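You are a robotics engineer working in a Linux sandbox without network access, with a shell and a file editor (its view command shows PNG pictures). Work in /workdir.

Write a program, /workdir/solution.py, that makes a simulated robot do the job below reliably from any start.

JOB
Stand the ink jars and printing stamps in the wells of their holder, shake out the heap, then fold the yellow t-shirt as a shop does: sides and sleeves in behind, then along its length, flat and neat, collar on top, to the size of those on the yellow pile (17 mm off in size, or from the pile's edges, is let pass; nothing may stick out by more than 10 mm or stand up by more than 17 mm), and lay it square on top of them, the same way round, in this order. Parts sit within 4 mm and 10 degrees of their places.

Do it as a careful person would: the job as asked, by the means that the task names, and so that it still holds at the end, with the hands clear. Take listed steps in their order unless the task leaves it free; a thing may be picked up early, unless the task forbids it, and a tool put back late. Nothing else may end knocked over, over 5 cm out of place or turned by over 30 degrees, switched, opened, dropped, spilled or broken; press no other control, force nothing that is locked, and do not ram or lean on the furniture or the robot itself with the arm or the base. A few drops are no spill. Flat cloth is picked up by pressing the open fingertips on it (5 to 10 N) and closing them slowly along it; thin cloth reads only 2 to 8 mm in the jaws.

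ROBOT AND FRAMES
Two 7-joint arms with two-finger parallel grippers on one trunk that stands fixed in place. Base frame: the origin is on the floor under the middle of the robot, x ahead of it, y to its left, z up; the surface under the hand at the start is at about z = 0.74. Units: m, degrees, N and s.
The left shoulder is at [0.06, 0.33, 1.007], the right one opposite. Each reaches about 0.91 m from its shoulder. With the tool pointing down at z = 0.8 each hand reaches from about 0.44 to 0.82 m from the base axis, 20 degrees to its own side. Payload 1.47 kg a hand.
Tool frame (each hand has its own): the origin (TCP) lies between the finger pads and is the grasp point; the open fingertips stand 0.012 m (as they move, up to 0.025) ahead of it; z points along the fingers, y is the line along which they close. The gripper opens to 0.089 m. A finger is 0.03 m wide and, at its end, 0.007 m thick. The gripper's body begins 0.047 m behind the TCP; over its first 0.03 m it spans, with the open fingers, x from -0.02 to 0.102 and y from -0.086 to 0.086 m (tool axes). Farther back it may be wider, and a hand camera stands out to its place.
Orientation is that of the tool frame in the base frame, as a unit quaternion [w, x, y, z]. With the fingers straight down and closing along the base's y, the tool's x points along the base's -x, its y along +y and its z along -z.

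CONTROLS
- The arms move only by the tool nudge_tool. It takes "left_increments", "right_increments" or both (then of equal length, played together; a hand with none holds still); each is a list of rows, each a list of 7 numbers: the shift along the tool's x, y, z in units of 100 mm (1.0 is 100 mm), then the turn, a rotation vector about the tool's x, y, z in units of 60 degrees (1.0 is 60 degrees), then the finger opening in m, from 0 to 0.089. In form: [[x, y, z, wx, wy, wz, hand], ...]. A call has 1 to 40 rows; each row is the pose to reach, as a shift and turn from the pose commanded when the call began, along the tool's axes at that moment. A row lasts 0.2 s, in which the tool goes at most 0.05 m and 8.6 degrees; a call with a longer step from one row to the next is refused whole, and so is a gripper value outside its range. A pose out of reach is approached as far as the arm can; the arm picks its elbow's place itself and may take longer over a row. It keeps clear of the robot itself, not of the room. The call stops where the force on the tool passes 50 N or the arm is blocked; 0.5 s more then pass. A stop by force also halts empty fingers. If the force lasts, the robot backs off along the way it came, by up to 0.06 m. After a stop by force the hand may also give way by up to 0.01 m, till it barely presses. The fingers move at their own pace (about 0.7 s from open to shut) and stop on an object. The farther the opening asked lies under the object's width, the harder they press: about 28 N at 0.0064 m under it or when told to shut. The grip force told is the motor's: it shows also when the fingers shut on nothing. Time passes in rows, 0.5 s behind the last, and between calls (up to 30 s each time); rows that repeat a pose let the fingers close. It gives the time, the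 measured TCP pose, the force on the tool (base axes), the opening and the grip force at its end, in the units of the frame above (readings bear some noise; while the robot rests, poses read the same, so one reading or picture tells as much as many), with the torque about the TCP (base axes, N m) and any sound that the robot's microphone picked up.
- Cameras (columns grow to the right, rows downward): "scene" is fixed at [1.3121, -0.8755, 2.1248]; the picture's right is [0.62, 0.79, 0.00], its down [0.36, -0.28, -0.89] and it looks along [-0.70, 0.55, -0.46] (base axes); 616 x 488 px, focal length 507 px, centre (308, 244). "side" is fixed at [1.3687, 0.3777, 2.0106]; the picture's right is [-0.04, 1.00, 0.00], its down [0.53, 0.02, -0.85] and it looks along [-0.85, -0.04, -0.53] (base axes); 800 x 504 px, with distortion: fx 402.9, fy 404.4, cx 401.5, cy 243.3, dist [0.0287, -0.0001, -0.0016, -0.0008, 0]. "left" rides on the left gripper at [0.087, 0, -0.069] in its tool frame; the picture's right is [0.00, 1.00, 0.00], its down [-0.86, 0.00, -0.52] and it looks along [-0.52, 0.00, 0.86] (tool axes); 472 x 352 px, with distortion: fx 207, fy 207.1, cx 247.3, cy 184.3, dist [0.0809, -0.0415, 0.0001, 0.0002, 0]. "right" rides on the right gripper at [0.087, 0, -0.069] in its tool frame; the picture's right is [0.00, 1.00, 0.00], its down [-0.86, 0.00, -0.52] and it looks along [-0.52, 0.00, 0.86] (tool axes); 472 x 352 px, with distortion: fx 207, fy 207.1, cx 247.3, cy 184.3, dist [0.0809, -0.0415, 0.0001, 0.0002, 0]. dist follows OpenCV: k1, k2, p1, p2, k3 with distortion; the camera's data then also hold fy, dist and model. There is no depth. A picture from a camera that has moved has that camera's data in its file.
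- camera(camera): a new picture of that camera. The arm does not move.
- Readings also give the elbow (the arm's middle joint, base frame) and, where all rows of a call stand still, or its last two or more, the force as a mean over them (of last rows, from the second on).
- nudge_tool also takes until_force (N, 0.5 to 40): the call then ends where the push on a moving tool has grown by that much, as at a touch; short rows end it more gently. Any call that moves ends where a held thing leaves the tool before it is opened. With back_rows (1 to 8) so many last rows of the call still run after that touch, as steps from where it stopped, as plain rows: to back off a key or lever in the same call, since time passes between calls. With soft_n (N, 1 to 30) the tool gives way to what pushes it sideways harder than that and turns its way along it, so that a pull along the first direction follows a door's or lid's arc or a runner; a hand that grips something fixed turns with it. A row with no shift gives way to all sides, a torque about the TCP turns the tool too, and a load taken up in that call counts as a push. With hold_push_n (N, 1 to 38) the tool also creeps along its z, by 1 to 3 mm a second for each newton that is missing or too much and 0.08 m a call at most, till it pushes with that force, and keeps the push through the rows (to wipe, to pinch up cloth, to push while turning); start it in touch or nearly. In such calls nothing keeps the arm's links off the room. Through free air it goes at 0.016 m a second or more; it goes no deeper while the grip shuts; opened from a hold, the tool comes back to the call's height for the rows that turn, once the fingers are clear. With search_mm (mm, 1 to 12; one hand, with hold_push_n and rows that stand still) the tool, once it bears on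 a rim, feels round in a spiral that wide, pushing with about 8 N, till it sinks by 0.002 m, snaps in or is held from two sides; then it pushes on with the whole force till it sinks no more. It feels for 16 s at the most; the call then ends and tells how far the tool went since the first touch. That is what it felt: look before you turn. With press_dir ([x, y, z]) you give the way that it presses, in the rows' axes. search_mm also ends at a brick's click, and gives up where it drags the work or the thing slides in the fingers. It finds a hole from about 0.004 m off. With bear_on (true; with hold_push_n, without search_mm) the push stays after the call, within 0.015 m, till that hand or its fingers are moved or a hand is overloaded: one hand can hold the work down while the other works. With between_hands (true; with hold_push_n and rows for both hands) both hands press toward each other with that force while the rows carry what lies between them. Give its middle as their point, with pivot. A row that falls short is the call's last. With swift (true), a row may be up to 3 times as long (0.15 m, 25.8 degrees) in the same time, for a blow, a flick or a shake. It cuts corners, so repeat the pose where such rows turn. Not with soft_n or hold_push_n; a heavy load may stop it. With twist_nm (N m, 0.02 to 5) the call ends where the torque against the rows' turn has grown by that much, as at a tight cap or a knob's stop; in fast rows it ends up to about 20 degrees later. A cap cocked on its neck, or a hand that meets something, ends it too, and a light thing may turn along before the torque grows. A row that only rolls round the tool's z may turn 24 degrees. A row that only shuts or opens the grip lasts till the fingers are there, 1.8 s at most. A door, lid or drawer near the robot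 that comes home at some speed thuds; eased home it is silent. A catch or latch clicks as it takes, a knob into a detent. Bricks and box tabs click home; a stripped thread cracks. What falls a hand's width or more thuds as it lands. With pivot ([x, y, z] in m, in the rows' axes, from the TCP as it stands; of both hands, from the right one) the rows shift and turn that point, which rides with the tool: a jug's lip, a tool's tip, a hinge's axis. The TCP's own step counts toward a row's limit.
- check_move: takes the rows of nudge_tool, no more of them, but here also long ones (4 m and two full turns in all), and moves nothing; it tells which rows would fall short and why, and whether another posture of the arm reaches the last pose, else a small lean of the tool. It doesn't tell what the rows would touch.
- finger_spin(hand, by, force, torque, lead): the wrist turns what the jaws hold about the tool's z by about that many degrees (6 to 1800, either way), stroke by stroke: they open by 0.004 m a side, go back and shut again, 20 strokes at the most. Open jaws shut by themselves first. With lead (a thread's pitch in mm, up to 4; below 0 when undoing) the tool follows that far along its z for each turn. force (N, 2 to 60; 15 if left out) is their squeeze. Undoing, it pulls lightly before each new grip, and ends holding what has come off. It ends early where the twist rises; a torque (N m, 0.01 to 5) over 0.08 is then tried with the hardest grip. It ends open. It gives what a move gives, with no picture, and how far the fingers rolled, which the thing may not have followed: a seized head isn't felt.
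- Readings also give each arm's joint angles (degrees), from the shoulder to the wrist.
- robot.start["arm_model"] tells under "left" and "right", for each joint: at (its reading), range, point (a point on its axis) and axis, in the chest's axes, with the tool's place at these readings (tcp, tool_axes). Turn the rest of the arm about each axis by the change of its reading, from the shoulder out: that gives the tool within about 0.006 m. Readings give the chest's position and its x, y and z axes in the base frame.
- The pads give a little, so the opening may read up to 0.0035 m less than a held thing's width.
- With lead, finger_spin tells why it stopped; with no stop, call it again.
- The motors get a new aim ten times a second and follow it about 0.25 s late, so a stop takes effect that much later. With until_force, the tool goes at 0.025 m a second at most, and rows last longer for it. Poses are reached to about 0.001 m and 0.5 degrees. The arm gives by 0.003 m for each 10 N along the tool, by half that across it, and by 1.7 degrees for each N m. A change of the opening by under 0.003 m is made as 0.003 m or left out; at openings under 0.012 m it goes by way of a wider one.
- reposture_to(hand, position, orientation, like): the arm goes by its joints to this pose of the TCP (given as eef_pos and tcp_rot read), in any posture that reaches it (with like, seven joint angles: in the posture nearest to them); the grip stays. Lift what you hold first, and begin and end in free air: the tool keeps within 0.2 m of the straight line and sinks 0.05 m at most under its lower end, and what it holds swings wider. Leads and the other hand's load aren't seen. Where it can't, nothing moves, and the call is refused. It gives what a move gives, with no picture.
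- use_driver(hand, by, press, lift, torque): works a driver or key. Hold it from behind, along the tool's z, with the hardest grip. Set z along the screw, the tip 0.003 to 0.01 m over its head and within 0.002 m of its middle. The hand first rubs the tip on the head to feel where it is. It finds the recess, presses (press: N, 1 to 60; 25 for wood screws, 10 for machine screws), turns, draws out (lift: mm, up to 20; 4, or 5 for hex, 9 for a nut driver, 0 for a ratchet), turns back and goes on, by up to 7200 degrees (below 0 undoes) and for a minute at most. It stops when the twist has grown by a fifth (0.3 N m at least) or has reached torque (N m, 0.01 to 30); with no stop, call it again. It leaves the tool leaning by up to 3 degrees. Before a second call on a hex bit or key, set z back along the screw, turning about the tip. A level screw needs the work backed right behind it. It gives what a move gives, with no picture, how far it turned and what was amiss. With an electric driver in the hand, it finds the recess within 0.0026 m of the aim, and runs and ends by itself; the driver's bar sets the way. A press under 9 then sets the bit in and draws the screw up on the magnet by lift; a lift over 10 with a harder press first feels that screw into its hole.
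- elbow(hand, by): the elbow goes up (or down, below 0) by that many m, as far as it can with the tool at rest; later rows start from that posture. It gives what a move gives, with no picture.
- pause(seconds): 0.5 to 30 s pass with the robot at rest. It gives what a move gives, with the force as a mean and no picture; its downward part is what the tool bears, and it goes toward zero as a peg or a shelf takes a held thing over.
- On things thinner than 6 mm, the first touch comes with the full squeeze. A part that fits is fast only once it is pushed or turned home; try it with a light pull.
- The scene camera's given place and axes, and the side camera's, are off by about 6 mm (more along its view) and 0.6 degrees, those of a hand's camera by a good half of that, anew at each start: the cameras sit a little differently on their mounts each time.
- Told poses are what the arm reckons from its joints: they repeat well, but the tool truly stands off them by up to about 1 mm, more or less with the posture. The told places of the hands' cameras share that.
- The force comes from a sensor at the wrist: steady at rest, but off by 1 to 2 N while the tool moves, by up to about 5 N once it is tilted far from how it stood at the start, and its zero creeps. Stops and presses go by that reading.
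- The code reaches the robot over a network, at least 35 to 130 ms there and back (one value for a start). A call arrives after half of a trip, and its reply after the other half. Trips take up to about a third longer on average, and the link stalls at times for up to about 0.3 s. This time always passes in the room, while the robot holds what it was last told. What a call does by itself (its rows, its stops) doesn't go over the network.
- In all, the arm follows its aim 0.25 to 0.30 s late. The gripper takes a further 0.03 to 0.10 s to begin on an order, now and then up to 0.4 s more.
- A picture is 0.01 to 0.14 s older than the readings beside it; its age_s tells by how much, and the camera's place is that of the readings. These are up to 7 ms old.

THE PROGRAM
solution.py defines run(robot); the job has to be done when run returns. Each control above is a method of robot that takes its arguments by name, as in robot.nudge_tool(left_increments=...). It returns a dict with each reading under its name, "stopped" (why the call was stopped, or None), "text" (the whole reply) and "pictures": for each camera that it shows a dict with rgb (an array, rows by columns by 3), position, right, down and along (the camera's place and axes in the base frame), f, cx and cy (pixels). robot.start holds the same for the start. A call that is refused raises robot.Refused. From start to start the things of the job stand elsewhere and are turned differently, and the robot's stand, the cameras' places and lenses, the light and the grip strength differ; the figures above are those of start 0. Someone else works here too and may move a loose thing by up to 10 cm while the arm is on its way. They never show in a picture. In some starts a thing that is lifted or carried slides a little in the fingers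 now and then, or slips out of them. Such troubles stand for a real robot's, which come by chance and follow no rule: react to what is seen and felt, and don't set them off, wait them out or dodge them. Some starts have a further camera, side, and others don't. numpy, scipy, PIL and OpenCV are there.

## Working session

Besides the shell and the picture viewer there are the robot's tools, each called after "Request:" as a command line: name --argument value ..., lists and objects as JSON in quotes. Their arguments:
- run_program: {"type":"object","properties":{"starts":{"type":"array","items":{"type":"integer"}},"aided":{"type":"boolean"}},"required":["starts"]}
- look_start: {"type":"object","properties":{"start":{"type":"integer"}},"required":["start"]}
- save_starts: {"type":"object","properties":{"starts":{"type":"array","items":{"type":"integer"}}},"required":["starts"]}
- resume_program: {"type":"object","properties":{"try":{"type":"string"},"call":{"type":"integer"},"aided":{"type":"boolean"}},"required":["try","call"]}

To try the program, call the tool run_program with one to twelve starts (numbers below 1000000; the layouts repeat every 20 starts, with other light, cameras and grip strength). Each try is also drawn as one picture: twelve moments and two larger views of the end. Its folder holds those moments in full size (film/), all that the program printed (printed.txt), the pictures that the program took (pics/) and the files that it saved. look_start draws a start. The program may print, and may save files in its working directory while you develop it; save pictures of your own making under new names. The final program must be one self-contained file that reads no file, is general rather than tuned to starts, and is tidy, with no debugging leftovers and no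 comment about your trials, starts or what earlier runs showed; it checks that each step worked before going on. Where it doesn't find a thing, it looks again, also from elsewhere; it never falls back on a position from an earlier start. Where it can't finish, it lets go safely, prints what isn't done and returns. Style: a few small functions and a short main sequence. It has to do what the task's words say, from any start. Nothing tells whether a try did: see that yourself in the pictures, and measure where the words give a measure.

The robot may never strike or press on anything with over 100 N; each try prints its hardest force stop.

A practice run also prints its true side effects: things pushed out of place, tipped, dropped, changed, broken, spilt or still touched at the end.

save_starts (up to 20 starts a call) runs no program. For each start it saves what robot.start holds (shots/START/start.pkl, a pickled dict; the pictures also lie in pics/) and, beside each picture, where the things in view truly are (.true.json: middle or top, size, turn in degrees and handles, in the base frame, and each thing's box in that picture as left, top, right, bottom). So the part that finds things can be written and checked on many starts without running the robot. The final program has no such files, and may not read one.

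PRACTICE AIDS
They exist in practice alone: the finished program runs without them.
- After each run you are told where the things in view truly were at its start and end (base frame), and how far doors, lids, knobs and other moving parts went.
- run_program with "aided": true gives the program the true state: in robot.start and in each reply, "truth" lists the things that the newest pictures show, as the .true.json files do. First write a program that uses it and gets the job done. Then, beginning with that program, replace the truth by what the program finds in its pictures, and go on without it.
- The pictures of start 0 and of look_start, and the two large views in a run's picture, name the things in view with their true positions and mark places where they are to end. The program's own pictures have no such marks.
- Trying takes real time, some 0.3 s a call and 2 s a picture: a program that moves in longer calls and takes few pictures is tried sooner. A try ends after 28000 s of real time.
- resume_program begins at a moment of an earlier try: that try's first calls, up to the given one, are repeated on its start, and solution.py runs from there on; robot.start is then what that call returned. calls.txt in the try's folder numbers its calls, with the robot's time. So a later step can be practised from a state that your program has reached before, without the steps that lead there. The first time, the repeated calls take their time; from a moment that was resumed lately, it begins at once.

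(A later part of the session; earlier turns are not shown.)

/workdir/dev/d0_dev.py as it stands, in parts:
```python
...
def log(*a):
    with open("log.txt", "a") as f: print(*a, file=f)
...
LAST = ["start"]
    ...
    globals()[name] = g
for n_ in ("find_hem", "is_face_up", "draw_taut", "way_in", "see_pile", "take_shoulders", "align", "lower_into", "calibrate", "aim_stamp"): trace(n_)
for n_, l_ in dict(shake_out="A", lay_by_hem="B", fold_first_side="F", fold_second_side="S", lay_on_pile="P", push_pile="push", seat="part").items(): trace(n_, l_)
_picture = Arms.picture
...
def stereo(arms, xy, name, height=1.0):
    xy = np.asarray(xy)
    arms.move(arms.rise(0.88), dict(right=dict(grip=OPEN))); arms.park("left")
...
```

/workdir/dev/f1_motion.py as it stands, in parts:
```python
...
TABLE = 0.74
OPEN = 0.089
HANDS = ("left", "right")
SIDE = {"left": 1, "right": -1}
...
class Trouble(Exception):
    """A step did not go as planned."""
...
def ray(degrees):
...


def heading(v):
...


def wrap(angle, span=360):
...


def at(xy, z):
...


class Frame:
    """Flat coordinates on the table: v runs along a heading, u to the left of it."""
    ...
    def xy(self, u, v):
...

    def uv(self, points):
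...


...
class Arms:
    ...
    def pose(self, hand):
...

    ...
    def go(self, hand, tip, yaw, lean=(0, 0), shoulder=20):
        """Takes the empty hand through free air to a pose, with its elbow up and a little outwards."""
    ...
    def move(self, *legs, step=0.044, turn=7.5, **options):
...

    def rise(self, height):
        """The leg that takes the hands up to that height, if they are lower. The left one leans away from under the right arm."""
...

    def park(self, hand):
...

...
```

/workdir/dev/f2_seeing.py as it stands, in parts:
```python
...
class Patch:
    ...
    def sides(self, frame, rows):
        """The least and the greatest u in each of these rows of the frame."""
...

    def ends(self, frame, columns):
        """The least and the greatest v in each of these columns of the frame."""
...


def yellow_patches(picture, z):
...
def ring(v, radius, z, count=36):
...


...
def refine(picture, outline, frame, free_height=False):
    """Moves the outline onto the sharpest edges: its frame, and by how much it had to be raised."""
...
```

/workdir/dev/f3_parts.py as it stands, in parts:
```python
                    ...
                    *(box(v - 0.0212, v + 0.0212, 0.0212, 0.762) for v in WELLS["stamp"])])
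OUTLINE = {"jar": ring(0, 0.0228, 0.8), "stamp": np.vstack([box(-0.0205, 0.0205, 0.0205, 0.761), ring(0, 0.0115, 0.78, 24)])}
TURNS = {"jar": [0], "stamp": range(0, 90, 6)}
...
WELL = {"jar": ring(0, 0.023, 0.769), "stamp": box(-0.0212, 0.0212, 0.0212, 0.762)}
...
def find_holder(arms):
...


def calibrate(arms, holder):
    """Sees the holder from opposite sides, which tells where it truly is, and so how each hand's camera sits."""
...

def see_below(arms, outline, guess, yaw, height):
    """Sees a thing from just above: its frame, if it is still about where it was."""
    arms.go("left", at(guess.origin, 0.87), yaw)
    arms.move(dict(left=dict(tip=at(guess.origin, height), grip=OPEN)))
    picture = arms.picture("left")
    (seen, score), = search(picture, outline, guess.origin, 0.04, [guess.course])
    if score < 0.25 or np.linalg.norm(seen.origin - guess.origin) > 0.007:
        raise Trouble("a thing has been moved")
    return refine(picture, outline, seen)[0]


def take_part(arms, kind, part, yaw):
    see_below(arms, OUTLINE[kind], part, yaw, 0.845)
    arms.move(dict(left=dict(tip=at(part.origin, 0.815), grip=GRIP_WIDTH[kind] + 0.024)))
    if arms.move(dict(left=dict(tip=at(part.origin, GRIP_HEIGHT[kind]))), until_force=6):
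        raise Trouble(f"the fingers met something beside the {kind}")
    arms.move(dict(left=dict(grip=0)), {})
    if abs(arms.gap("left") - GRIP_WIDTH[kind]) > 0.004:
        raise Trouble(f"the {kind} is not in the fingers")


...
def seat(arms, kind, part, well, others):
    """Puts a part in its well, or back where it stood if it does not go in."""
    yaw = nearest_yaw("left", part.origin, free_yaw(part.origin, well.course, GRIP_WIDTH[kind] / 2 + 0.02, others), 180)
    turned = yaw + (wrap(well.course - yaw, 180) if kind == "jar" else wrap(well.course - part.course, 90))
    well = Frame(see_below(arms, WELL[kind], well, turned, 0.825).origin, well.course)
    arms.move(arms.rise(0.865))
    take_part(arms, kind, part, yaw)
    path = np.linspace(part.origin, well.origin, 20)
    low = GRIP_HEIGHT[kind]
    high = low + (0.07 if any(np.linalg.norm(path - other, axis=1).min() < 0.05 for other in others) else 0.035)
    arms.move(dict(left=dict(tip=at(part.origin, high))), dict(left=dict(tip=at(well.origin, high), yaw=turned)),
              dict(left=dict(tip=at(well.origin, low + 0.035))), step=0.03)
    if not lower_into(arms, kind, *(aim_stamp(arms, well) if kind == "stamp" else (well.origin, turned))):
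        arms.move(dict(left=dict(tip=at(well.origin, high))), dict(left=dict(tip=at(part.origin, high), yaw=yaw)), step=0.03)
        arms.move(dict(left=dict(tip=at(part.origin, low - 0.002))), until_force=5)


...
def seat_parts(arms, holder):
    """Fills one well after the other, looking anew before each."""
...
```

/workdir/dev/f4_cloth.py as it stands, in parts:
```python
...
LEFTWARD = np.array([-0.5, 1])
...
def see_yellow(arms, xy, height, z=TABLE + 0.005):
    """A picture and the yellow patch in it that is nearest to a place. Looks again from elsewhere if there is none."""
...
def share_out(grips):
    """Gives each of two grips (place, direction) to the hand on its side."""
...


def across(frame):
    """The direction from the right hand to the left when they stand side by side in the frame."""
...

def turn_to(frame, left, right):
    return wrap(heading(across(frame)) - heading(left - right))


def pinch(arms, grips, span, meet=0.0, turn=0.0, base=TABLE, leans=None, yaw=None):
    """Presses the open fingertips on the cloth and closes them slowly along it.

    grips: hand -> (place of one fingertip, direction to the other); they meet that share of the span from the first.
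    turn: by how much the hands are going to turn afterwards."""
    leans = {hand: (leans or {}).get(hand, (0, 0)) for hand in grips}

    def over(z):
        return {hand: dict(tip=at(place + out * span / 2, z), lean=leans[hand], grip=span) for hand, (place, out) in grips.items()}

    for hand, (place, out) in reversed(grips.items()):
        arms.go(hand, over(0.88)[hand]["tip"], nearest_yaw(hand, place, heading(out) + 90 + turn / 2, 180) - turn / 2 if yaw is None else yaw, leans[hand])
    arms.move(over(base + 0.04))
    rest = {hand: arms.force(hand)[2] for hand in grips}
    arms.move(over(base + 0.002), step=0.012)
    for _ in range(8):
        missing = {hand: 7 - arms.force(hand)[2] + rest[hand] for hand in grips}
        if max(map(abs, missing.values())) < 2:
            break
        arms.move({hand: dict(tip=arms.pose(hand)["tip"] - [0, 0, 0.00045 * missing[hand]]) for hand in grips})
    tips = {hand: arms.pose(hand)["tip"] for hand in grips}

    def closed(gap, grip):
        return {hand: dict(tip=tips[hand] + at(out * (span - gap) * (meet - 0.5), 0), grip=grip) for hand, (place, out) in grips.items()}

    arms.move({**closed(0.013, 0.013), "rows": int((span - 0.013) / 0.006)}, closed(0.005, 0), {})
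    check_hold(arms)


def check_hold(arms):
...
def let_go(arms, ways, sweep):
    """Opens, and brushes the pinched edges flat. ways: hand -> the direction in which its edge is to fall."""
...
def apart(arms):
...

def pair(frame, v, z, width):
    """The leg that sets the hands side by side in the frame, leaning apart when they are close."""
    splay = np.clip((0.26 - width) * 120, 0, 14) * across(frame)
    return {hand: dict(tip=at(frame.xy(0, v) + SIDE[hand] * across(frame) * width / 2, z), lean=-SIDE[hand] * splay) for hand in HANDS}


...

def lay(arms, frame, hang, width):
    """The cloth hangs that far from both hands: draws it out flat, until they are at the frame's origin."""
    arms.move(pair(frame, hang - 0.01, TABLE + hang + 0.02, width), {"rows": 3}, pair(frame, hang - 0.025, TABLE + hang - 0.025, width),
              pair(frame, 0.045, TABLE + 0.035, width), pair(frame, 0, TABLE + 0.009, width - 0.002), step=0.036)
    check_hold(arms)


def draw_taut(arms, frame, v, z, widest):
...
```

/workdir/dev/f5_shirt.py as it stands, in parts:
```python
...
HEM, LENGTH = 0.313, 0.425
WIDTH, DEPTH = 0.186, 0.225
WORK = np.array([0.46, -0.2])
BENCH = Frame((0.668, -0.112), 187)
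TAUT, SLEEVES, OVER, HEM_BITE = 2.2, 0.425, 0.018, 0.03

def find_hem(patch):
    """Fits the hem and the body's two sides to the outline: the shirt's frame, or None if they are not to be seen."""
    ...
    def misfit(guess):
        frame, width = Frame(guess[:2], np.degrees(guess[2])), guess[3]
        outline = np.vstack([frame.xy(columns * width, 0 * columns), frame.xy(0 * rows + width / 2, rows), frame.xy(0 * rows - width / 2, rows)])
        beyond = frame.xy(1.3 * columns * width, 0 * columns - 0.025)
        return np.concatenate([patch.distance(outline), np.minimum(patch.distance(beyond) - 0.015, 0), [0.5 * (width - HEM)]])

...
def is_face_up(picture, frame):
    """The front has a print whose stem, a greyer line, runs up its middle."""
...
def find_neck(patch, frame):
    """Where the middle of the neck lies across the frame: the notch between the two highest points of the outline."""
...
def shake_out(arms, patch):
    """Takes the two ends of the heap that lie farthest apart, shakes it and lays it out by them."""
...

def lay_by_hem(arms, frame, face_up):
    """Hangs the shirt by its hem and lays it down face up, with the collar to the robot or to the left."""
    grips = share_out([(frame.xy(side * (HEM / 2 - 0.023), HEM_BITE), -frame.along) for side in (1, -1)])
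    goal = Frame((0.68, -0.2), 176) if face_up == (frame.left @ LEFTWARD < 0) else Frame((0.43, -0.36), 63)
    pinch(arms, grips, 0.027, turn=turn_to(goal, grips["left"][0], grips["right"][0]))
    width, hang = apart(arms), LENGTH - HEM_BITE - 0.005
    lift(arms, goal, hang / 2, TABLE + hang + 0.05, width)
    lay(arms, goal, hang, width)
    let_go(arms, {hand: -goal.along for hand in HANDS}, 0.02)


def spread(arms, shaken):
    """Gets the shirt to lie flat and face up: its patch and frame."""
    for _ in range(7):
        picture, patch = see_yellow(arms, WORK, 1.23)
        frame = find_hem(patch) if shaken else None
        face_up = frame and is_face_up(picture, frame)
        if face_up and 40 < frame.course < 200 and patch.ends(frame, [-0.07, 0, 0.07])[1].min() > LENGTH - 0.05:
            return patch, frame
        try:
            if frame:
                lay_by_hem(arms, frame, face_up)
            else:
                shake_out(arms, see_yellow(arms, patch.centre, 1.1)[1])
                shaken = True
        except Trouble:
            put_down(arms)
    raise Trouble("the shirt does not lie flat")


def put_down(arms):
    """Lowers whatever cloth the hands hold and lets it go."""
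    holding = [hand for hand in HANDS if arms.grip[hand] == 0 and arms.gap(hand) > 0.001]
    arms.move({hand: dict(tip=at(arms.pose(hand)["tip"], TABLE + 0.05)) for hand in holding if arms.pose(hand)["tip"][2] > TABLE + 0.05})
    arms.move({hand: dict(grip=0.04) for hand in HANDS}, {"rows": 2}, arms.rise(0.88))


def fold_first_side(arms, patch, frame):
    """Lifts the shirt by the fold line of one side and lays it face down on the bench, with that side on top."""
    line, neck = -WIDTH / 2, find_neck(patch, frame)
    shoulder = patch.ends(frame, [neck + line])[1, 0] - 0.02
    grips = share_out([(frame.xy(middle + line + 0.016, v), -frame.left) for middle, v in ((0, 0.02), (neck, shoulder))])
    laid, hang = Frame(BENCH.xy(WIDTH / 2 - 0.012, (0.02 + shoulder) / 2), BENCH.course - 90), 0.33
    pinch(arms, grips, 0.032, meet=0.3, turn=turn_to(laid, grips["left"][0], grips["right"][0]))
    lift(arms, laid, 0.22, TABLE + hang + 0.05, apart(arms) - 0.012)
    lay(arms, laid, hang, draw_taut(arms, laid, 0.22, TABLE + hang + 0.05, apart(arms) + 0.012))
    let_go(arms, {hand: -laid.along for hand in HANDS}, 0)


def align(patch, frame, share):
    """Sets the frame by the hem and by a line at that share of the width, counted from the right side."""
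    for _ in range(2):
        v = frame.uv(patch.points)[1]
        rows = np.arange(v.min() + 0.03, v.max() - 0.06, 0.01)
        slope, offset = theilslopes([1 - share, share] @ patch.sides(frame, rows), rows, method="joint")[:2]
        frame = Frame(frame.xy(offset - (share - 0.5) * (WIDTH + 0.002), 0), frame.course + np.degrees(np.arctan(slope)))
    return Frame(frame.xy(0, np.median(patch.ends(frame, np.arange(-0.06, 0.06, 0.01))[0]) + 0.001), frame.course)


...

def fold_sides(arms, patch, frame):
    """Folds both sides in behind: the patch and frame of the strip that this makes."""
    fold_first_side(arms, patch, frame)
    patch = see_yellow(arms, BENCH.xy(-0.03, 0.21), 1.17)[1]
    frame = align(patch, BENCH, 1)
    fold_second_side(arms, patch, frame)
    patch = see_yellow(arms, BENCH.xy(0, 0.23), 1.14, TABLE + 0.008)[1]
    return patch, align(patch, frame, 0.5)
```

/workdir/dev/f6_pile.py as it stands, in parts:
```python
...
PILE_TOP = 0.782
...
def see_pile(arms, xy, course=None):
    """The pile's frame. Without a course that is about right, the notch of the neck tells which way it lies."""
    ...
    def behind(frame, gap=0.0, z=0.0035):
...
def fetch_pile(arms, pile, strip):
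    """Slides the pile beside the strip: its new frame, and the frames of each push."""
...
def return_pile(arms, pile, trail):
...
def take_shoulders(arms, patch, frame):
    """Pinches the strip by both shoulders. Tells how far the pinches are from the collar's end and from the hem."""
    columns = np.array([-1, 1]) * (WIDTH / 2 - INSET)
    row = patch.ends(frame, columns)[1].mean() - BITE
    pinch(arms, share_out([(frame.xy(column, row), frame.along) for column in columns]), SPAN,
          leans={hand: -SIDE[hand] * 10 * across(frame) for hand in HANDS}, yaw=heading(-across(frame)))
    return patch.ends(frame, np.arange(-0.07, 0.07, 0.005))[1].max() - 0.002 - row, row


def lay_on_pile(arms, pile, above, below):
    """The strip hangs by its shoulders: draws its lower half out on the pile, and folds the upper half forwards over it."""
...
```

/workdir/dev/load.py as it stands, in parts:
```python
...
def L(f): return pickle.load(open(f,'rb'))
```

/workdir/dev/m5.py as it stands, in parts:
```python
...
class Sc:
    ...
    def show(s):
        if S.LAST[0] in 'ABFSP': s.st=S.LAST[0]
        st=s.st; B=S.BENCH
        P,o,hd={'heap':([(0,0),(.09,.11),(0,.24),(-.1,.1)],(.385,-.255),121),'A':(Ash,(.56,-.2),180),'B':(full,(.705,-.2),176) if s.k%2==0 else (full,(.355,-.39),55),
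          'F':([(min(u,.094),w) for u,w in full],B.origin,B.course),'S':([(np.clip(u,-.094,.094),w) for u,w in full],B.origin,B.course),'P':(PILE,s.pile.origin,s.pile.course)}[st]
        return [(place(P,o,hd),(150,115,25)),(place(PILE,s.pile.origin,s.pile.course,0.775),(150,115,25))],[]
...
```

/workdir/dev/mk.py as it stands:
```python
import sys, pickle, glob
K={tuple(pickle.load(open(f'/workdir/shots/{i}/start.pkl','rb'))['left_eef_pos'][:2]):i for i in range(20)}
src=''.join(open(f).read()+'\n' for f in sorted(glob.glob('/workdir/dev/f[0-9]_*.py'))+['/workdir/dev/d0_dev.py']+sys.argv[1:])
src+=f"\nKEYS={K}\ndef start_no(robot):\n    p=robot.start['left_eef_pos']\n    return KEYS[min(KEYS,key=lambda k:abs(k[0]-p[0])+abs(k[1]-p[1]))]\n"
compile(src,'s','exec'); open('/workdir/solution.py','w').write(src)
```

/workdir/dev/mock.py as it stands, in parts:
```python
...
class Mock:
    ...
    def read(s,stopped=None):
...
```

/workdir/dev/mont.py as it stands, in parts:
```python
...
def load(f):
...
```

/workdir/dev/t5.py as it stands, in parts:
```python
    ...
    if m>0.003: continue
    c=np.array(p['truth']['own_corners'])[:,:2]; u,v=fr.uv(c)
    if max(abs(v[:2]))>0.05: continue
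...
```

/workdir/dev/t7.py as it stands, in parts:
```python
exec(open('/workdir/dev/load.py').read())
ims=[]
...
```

View /workdir/v/a.png

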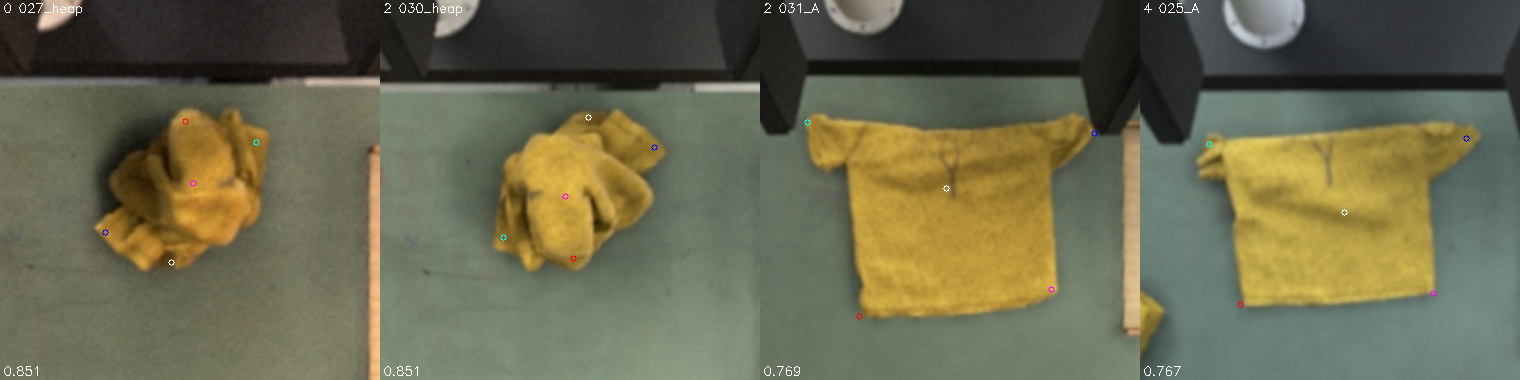

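```bash
cd /workdir/dev; mkdir -p old/015; cp f*.py e9.py d0_dev.py old/015/; python3 - <<'E'
import re
def sub(f,a,b):
    s=open(f).read(); assert a in s,(f,a); open(f,'w').write(s.replace(a,b))
def cut(f,a,b,new):
    s=open(f).read(); i=s.index(a); j=s.index(b,i) if b else len(s); open(f,'w').write(s[:i]+new+s[j:])
cut('f3_parts.py','def see_below','def take_part','''def see_well(arms, kind, well, yaw):
    """Sees the well from the very place where the hand is going to fill it."""
    arms.go("left", at(well.origin, 0.87), yaw)
    arms.move(dict(left=dict(tip=at(well.origin, 0.825), grip=OPEN)))
    seen = refine(arms.picture("left"), WELL[kind], well)[0]
    arms.move(arms.rise(0.865))
    return Frame(seen.origin, well.course)


''')
sub('f3_parts.py','''    see_below(arms, OUTLINE[kind], part, yaw, 0.845)
''','''    arms.go("left", at(part.origin, 0.87), yaw)
''')
sub('f3_parts.py','''    well = Frame(see_below(arms, WELL[kind], well, turned, 0.825).origin, well.course)
    arms.move(arms.rise(0.865))
''','''    well = see_well(arms, kind, well, turned)
''')
sub('f3_parts.py','ring(0, 0.0115, 0.78, 24)','ring(0, 0.0115, 0.784, 24)')
cut('f4_cloth.py','def turn_to','def pinch','''def turn_to(frame, left, right):
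    """By how much two hands have to turn about their middle to stand side by side in the frame, without crossing."""
    return wrap(heading(across(frame)) - 100) - wrap(heading(left - right) - 100)


''')
cut('f4_cloth.py','def pair','def lay(','''def abreast(middle, line, width):
    """The leg that sets the hands side by side along a line, leaning apart when they are close."""
    splay = np.clip((0.26 - width) * 120, 0, 14) * line
    return {hand: dict(tip=middle + at(SIDE[hand] * line * width / 2, 0), lean=-SIDE[hand] * splay) for hand in HANDS}


def pair(frame, v, z, width):
    return abreast(at(frame.xy(0, v), z), across(frame), width)


def lift(arms, frame, v, z, width):
    """Takes both hands up to their places in the frame, turning them about their middle."""
    poses = {hand: arms.pose(hand) for hand in HANDS}
    left, right = (poses[hand]["tip"] for hand in HANDS)
    start, goal, turn = (left + right) / 2, at(frame.xy(0, v), z), turn_to(frame, left, right)
    legs = []
    for share in np.linspace(0, 1, 13):
        middle = start + np.array([share, share, min(0.15 + 1.5 * share, 1)]) * (goal - start)
        leg = abreast(middle, ray(heading(left - right) + share * turn), apart(arms) + share * (width - apart(arms)))
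        legs.append({hand: dict(leg[hand], yaw=poses[hand]["yaw"] + share * turn) for hand in HANDS})
    arms.move(*legs)
    check_hold(arms)


''')
sub('f5_shirt.py','BENCH = Frame((0.668, -0.112), 187)\nTAUT, SLEEVES, OVER, HEM_BITE = 2.2, 0.425, 0.018, 0.03',
 'BENCH = Frame((0.265, -0.03), 0)\nTAUT, SLEEVES, HEM_BITE, HEM_SPAN, LEAD, BACK, LATE, FOLD_SPAN = 2.2, 0.425, 0.038, 0.034, 0.04, 0.185, 0.02, 0.032')
sub('f5_shirt.py','beyond = frame.xy(1.3 * columns * width, 0 * columns - 0.025)','beyond = np.vstack([frame.xy(1.3 * columns * width, 0 * columns - 0.025), *(frame.xy(side * (width / 2 + 0.025) + 0 * rows, rows / 2) for side in (1, -1))])')
sub('f5_shirt.py','lays it down face up, with the collar to the robot or to the left."""','lays it down face up. Tells whether both hands had both of its sheets."""')
sub('f5_shirt.py','Frame((0.68, -0.2), 176) if face_up == (frame.left @ LEFTWARD < 0) else Frame((0.43, -0.36), 63)','Frame((0.67, -0.16), 190) if face_up == (frame.left @ LEFTWARD < 0) else Frame((0.305, -0.09), -12)')
sub('f5_shirt.py','pinch(arms, grips, 0.027, turn=turn_to(goal','pinch(arms, grips, HEM_SPAN, turn=turn_to(goal')
sub('f5_shirt.py','''    let_go(arms, {hand: -goal.along for hand in HANDS}, 0.02)
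''','''    firm = min(map(arms.gap, HANDS)) > 0.0028
    let_go(arms, {hand: -goal.along for hand in HANDS}, 0.025)
    return firm
''')
cut('f5_shirt.py','def spread','def put_down','''def spread(arms, shaken):
    """Gets the shirt to lie flat and face up: its patch and frame."""
    firm = False
    for attempt in range(7):
        picture, patch = see_yellow(arms, WORK, 1.23)
        frame = find_hem(patch) if shaken else None
        face_up = frame and is_face_up(picture, frame)
        if face_up and (firm or attempt > 3) and frame.along[1] < 0.1 and patch.ends(frame, [-0.07, 0, 0.07])[1].min() > LENGTH - 0.05:
            return patch, frame
        try:
            if frame:
                firm = lay_by_hem(arms, frame, face_up)
            else:
                shake_out(arms, see_yellow(arms, patch.centre, 1.1)[1])
                shaken = True
        except Trouble:
            put_down(arms)
    raise Trouble("the shirt does not lie flat")


''')
cut('f5_shirt.py','def fold_first_side','def align','''def fold_sides(arms, patch, frame):
    """Hangs the shirt by the fold line of one side, which drops behind. Lays the other side down, and the body back over it."""
    line, neck = 0.016 - WIDTH / 2, find_neck(patch, frame)
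    shoulder = patch.ends(frame, [neck - WIDTH / 2])[1, 0] - 0.02
    grips = dict(left=(frame.xy(line, 0.02), -frame.left), right=(frame.xy(neck + line, shoulder), -frame.left))
    laid = Frame(BENCH.xy(-WIDTH / 2, (0.02 + shoulder) / 2), BENCH.course + 90)
    pinch(arms, grips, FOLD_SPAN, meet=0.3, turn=turn_to(laid, grips["left"][0], grips["right"][0]))
    lift(arms, laid, 0, TABLE + 0.37, apart(arms) - 0.012)
    width = draw_taut(arms, laid, 0, TABLE + 0.37, apart(arms) + 0.012)
    path = [(0.01, 0.345), (0.04 + LEAD / 2, 0.32), (0.128 + LEAD, 0.235), (0.19 + LEAD * 1.2, BACK - 0.014), (0.19, BACK - 0.014),
            (0.15 + LATE, 0.136), (0.063 + LATE, 0.05), (0.02 + LATE, 0.022), (0.012, 0.014)]
    arms.move(*(pair(laid, v, TABLE + z, width) for v, z in path), step=0.022)
    check_hold(arms)
    let_go(arms, {hand: -laid.along for hand in HANDS}, 0)


''')
cut('f5_shirt.py','def align',None,'''def see_strip(arms):
    """The patch and frame of the shirt with its sides folded in."""
    patch, frame = see_yellow(arms, BENCH.xy(0, 0.21), 1.14, TABLE + 0.008)[1], BENCH
    for _ in range(2):
        v = frame.uv(patch.points)[1]
        rows = np.arange(v.min() + 0.03, v.max() - 0.06, 0.01)
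        slope, offset = theilslopes(patch.sides(frame, rows).mean(0), rows, method="joint")[:2]
        frame = Frame(frame.xy(offset, 0), frame.course + np.degrees(np.arctan(slope)))
    return patch, Frame(frame.xy(0, np.median(patch.ends(frame, np.arange(-0.06, 0.06, 0.01))[0]) + 0.001), frame.course)
''')
sub('f6_pile.py','''    return patch.ends(frame, np.arange(-0.07, 0.07, 0.005))''','''    lift(arms, frame, 0.2, PILE_TOP + row + 0.035, apart(arms))
    return patch.ends(frame, np.arange(-0.07, 0.07, 0.005))''')
sub('d0_dev.py','"align", ','"see_strip", ')
sub('d0_dev.py','fold_first_side="F", fold_second_side="S"','fold_sides="S"')
E
cat > e11.py <<'E'
#        HEM_BITE HEM_SPAN LEAD BACK LATE | BITE SPAN SWEEP INSET DROP
VARS = {2: (.03, .027, .04, .185, .02, .04, .034, .01, .021, .018), 4: (.03, .027, .02, .185, .02, .034, .036, .01, .021, .018), 7: (.038, .034, .06, .185, .02, .04, .04, .01, .021, .018),
        8: (.038, .034, .04, .17, .0, .034, .036, .0, .025, .018), 9: (.038, .034, .04, .17, .035, .04, .046, .02, .021, .018), 10: (.038, .034, .06, .17, .01, .03, .034, .01, .025, .012),
        0: (.038, .034, .04, .185, .02, .04, .04, .01, .021, .018), 1: (.045, .034, .04, .185, .02, .034, .036, .01, .021, .012), 3: (.045, .044, .02, .17, .02, .034, .036, .01, .018, .018),
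        5: (.038, .04, .06, .185, .0, .04, .034, .01, .021, .018), 16: (.05, .044, .04, .185, .035, .03, .034, .0, .021, .018), 17: (.038, .027, .04, .185, .01, .04, .046, .02, .025, .018)}
def smooth(arms, pile):
    arms.go("right", at(pile.xy(0, 0), 0.88), pile.course)
    legs = []
    for u in (-0.062, 0.062):
        legs += [dict(tip=at(pile.xy(u, 0.085), 0.84), grip=0.02), dict(tip=at(pile.xy(u, 0.085), PILE_TOP + 0.008)), {}, dict(tip=at(pile.xy(u, 0.085), 0.84))]
    for u in (-0.03, 0.03):
        legs += [dict(tip=at(pile.xy(u, -0.092), 0.84), grip=OPEN), dict(tip=at(pile.xy(u, -0.092), PILE_TOP + 0.009)), {}, dict(tip=at(pile.xy(u, -0.092), 0.84))]
    arms.move(*(dict(right=l) for l in legs), step=0.02)
def body(arms, n):
    global BITE, SPAN, SWEEP, INSET, DROP, HEM_BITE, HEM_SPAN, LEAD, BACK, LATE
    HEM_BITE, HEM_SPAN, LEAD, BACK, LATE, BITE, SPAN, SWEEP, INSET, DROP = VARS.get(n, VARS[2])
    arms.park("right")
    try:
        holder = calibrate(arms, find_holder(arms)); log("shift", {h: (1000 * v).round(1).tolist() for h, v in arms.camera_shift.items()})
        seat_parts(arms, holder)
    except Trouble as e: log("PARTS FAILED", e)
    LAST[0] = "heap"
    fold_sides(arms, *spread(arms, False))
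    patch, frame = see_strip(arms)
    stereo(arms, frame.xy(0, 0.2), "S2", 1.08)
    LAST[0] = "pile0"
    pile, trail = fetch_pile(arms, see_pile(arms, np.array([0.55, -0.66])), patch)
    lay_on_pile(arms, pile, *take_shoulders(arms, patch, frame))
    stereo(arms, pile.origin, "P1", 1.04)
    smooth(arms, pile)
    stereo(arms, pile.origin, "P2", 1.04)
    pile = return_pile(arms, pile, trail)
E
python3 - <<'E'
s=open('/workdir/dev/m5.py').read()
s=s.replace("(full,(.705,-.2),176) if s.k%2==0 else (full,(.355,-.39),55)","(full,(.705,-.154),190) if s.k%2==0 else (full,(.27,-.083),-12)")
open('/workdir/dev/m5.py','w').write(s)
E
python3 mk.py e11.py; python3 m5.py 0 1 2 3 4 5 6 7 8 9 10 2>&1 | cut -c1-170
cat > /tmp/t.py <<'E'
exec(open('/workdir/dev/load.py').read())
for f in sorted(glob.glob('/workdir/runs/01[35]_*/shot_*_[AB].pkl')):
    p=L(f); t=p['truth']; pa=min(yellow_patches(p,.745),key=lambda q:np.linalg.norm(q.centre-t['centre'][:2])); fr=find_hem(pa); c=np.array(t['own_corners'])[:2,:2].mean(0)
    print(f[14:].replace('start','').replace('/shot',''),'None' if fr is None else round(1000*np.linalg.norm(fr.origin-c)),fr and int(is_face_up(p,fr)),end=' | ')
E
python3 /tmp/t.py
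```

```text
case 0
  push F(0.6451,-0.6995,-15.9) F(0.5632,-0.2987,39.1)
  push F(0.5646,-0.2974,39.3) F(0.6451,-0.6995,-15.9)
  time 215
case 1
  push F(0.5949,-0.7590,-1.1) F(0.4943,-0.3510,28.9)
  push F(0.4961,-0.3501,28.8) F(0.5949,-0.7590,-1.1)
  time 214
case 2
  push F(0.4915,-0.6628,-21.8) F(0.4750,-0.3678,28.2)
  push F(0.4771,-0.3666,28.3) F(0.4915,-0.6628,-21.8)
  time 211
case 3
  push F(0.6588,-0.6414,-12.1) F(0.5799,-0.2967,37.9)
  push F(0.5821,-0.2951,37.9) F(0.6588,-0.6414,-12.1)
  time 213
case 4
  push F(0.5314,-0.6377,28.1) F(0.4192,-0.4033,23.1)
  push F(0.4217,-0.4021,23.2) F(0.5314,-0.6377,28.1)
  time 207
case 5
  push F(0.5961,-0.6153,-31.0) F(0.6015,-0.2953,29.0)
  push F(0.6033,-0.2943,29.1) F(0.5961,-0.6153,-31.0)
  time 210
case 6
  push F(0.4508,-0.6759,-18.4) F(0.4427,-0.3772,21.6)
  push F(0.4452,-0.3763,21.4) F(0.4508,-0.6759,-18.4)
  time 211
case 7
  push F(0.6594,-0.6892,17.9) F(0.4967,-0.3470,32.9)
  push F(0.4984,-0.3456,33.1) F(0.6594,-0.6892,17.9)
  time 210
case 8
  push F(0.5582,-0.6597,32.2) F(0.4192,-0.3887,22.2)
  push F(0.4214,-0.3876,22.4) F(0.5582,-0.6597,32.2)
  time 207
case 9
  push F(0.6818,-0.7304,-10.0) F(0.5678,-0.3045,40.0)
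  push F(0.5691,-0.3032,40.0) F(0.6818,-0.7304,-10.0)
  time 214
case 10
  push F(0.4524,-0.5991,14.3) F(0.4198,-0.3268,-0.7)
  push F(0.4230,-0.3260,0.0) F(0.4524,-0.5991,14.3)
  time 211
013_0_020_A.pkl 26 0 | 013_1_018_A.pkl 30 0 | 013_10_018_A.pkl 8 1 | 013_10_019_B.pkl 8 1 | 013_12_022_A.pkl 3 1 | 013_12_023_B.pkl 6 1 | 013_15_020_A.pkl 8 1 | 013_15_021_B.pkl 9 1 | 013_16_027_A.pkl 23 0 | 013_17_020_A.pkl 9 0 | 013_17_021_B.pkl 6 1 | 013_2_020_A.pkl 5 1 | 013_2_021_B.pkl 2 1 | 013_4_020_A.pkl 3 1 | 013_4_021_B.pkl 5 1 | 013_7_024_A.pkl 4 1 | 013_7_025_B.pkl 10 1 | 013_8_029_A.pkl 3 1 | 013_8_030_B.pkl 9 1 | 013_9_020_A.pkl 2 1 | 013_9_021_B.pkl 9 1 | 013_9_022_B.pkl 16 1 | 015_0_028_A.pkl 28 0 | 015_0_029_B.pkl 26 1 | 015_0_030_B.pkl 33 1 | 015_1_028_A.pkl 30 0 | 015_1_029_B.pkl 32 1 | 015_10_028_A.pkl 5 1 | 015_10_029_B.pkl 3 1 | 015_12_034_A.pkl 3 1 | 015_12_035_B.pkl 11 1 | 015_15_025_A.pkl 5 1 | 015_15_026_B.pkl 5 1 | 015_16_050_A.pkl 28 0 | 015_16_051_B.pkl 13 0 | 015_16_052_B.pkl 3 0 | 015_16_053_B.pkl 17 1 | 015_17_037_A.pkl 34 0 | 015_17_038_B.pkl 8 1 | 015_17_039_B.pkl 1 1 | 015_2_031_A.pkl 17 1 | 015_2_032_B.pkl 8 1 | 015_4_025_A.pkl 4 1 | 015_4_026_B.pkl 11 1 | 015_7_025_A.pkl 6 1 | 015_7_026_B.pkl 5 1 | 015_8_056_A.pkl 6 1 | 015_8_057_B.pkl 9 1 | 015_9_032_A.pkl 2 1 | 015_9_033_B.pkl 5 1 | 
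```

```bash
cd /workdir/dev; python3 - <<'E'
def sub(f,a,b):
    s=open(f).read(); assert a in s,(f,a); open(f,'w').write(s.replace(a,b))
sub('f5_shirt.py','def lay_by_hem(arms, frame, face_up)','def lay_by_hem(arms, patch, frame, face_up)')
sub('f5_shirt.py','lay_by_hem(arms, frame, face_up)\n','lay_by_hem(arms, patch, frame, face_up)\n')
sub('f5_shirt.py','''    grips = share_out([(frame.xy(side * (HEM / 2 - 0.023), HEM_BITE), -frame.along) for side in (1, -1)])
''','''    columns = np.array([1, -1]) * (HEM / 2 - 0.023)
    grips = share_out([(place, -frame.along) for place in frame.xy(columns, patch.ends(frame, columns)[0].clip(-0.01, 0.02) + HEM_BITE)])
''')
E
python3 mk.py e11.py; python3 m5.py 0 1 2>&1 | cut -c1-170
```

```text
case 0
  push F(0.6451,-0.6995,-15.9) F(0.5632,-0.2987,39.1)
  push F(0.5646,-0.2974,39.3) F(0.6451,-0.6995,-15.9)
  time 215
case 1
  push F(0.5949,-0.7590,-1.1) F(0.4943,-0.3510,28.9)
  push F(0.4961,-0.3501,28.8) F(0.5949,-0.7590,-1.1)
  time 214
```

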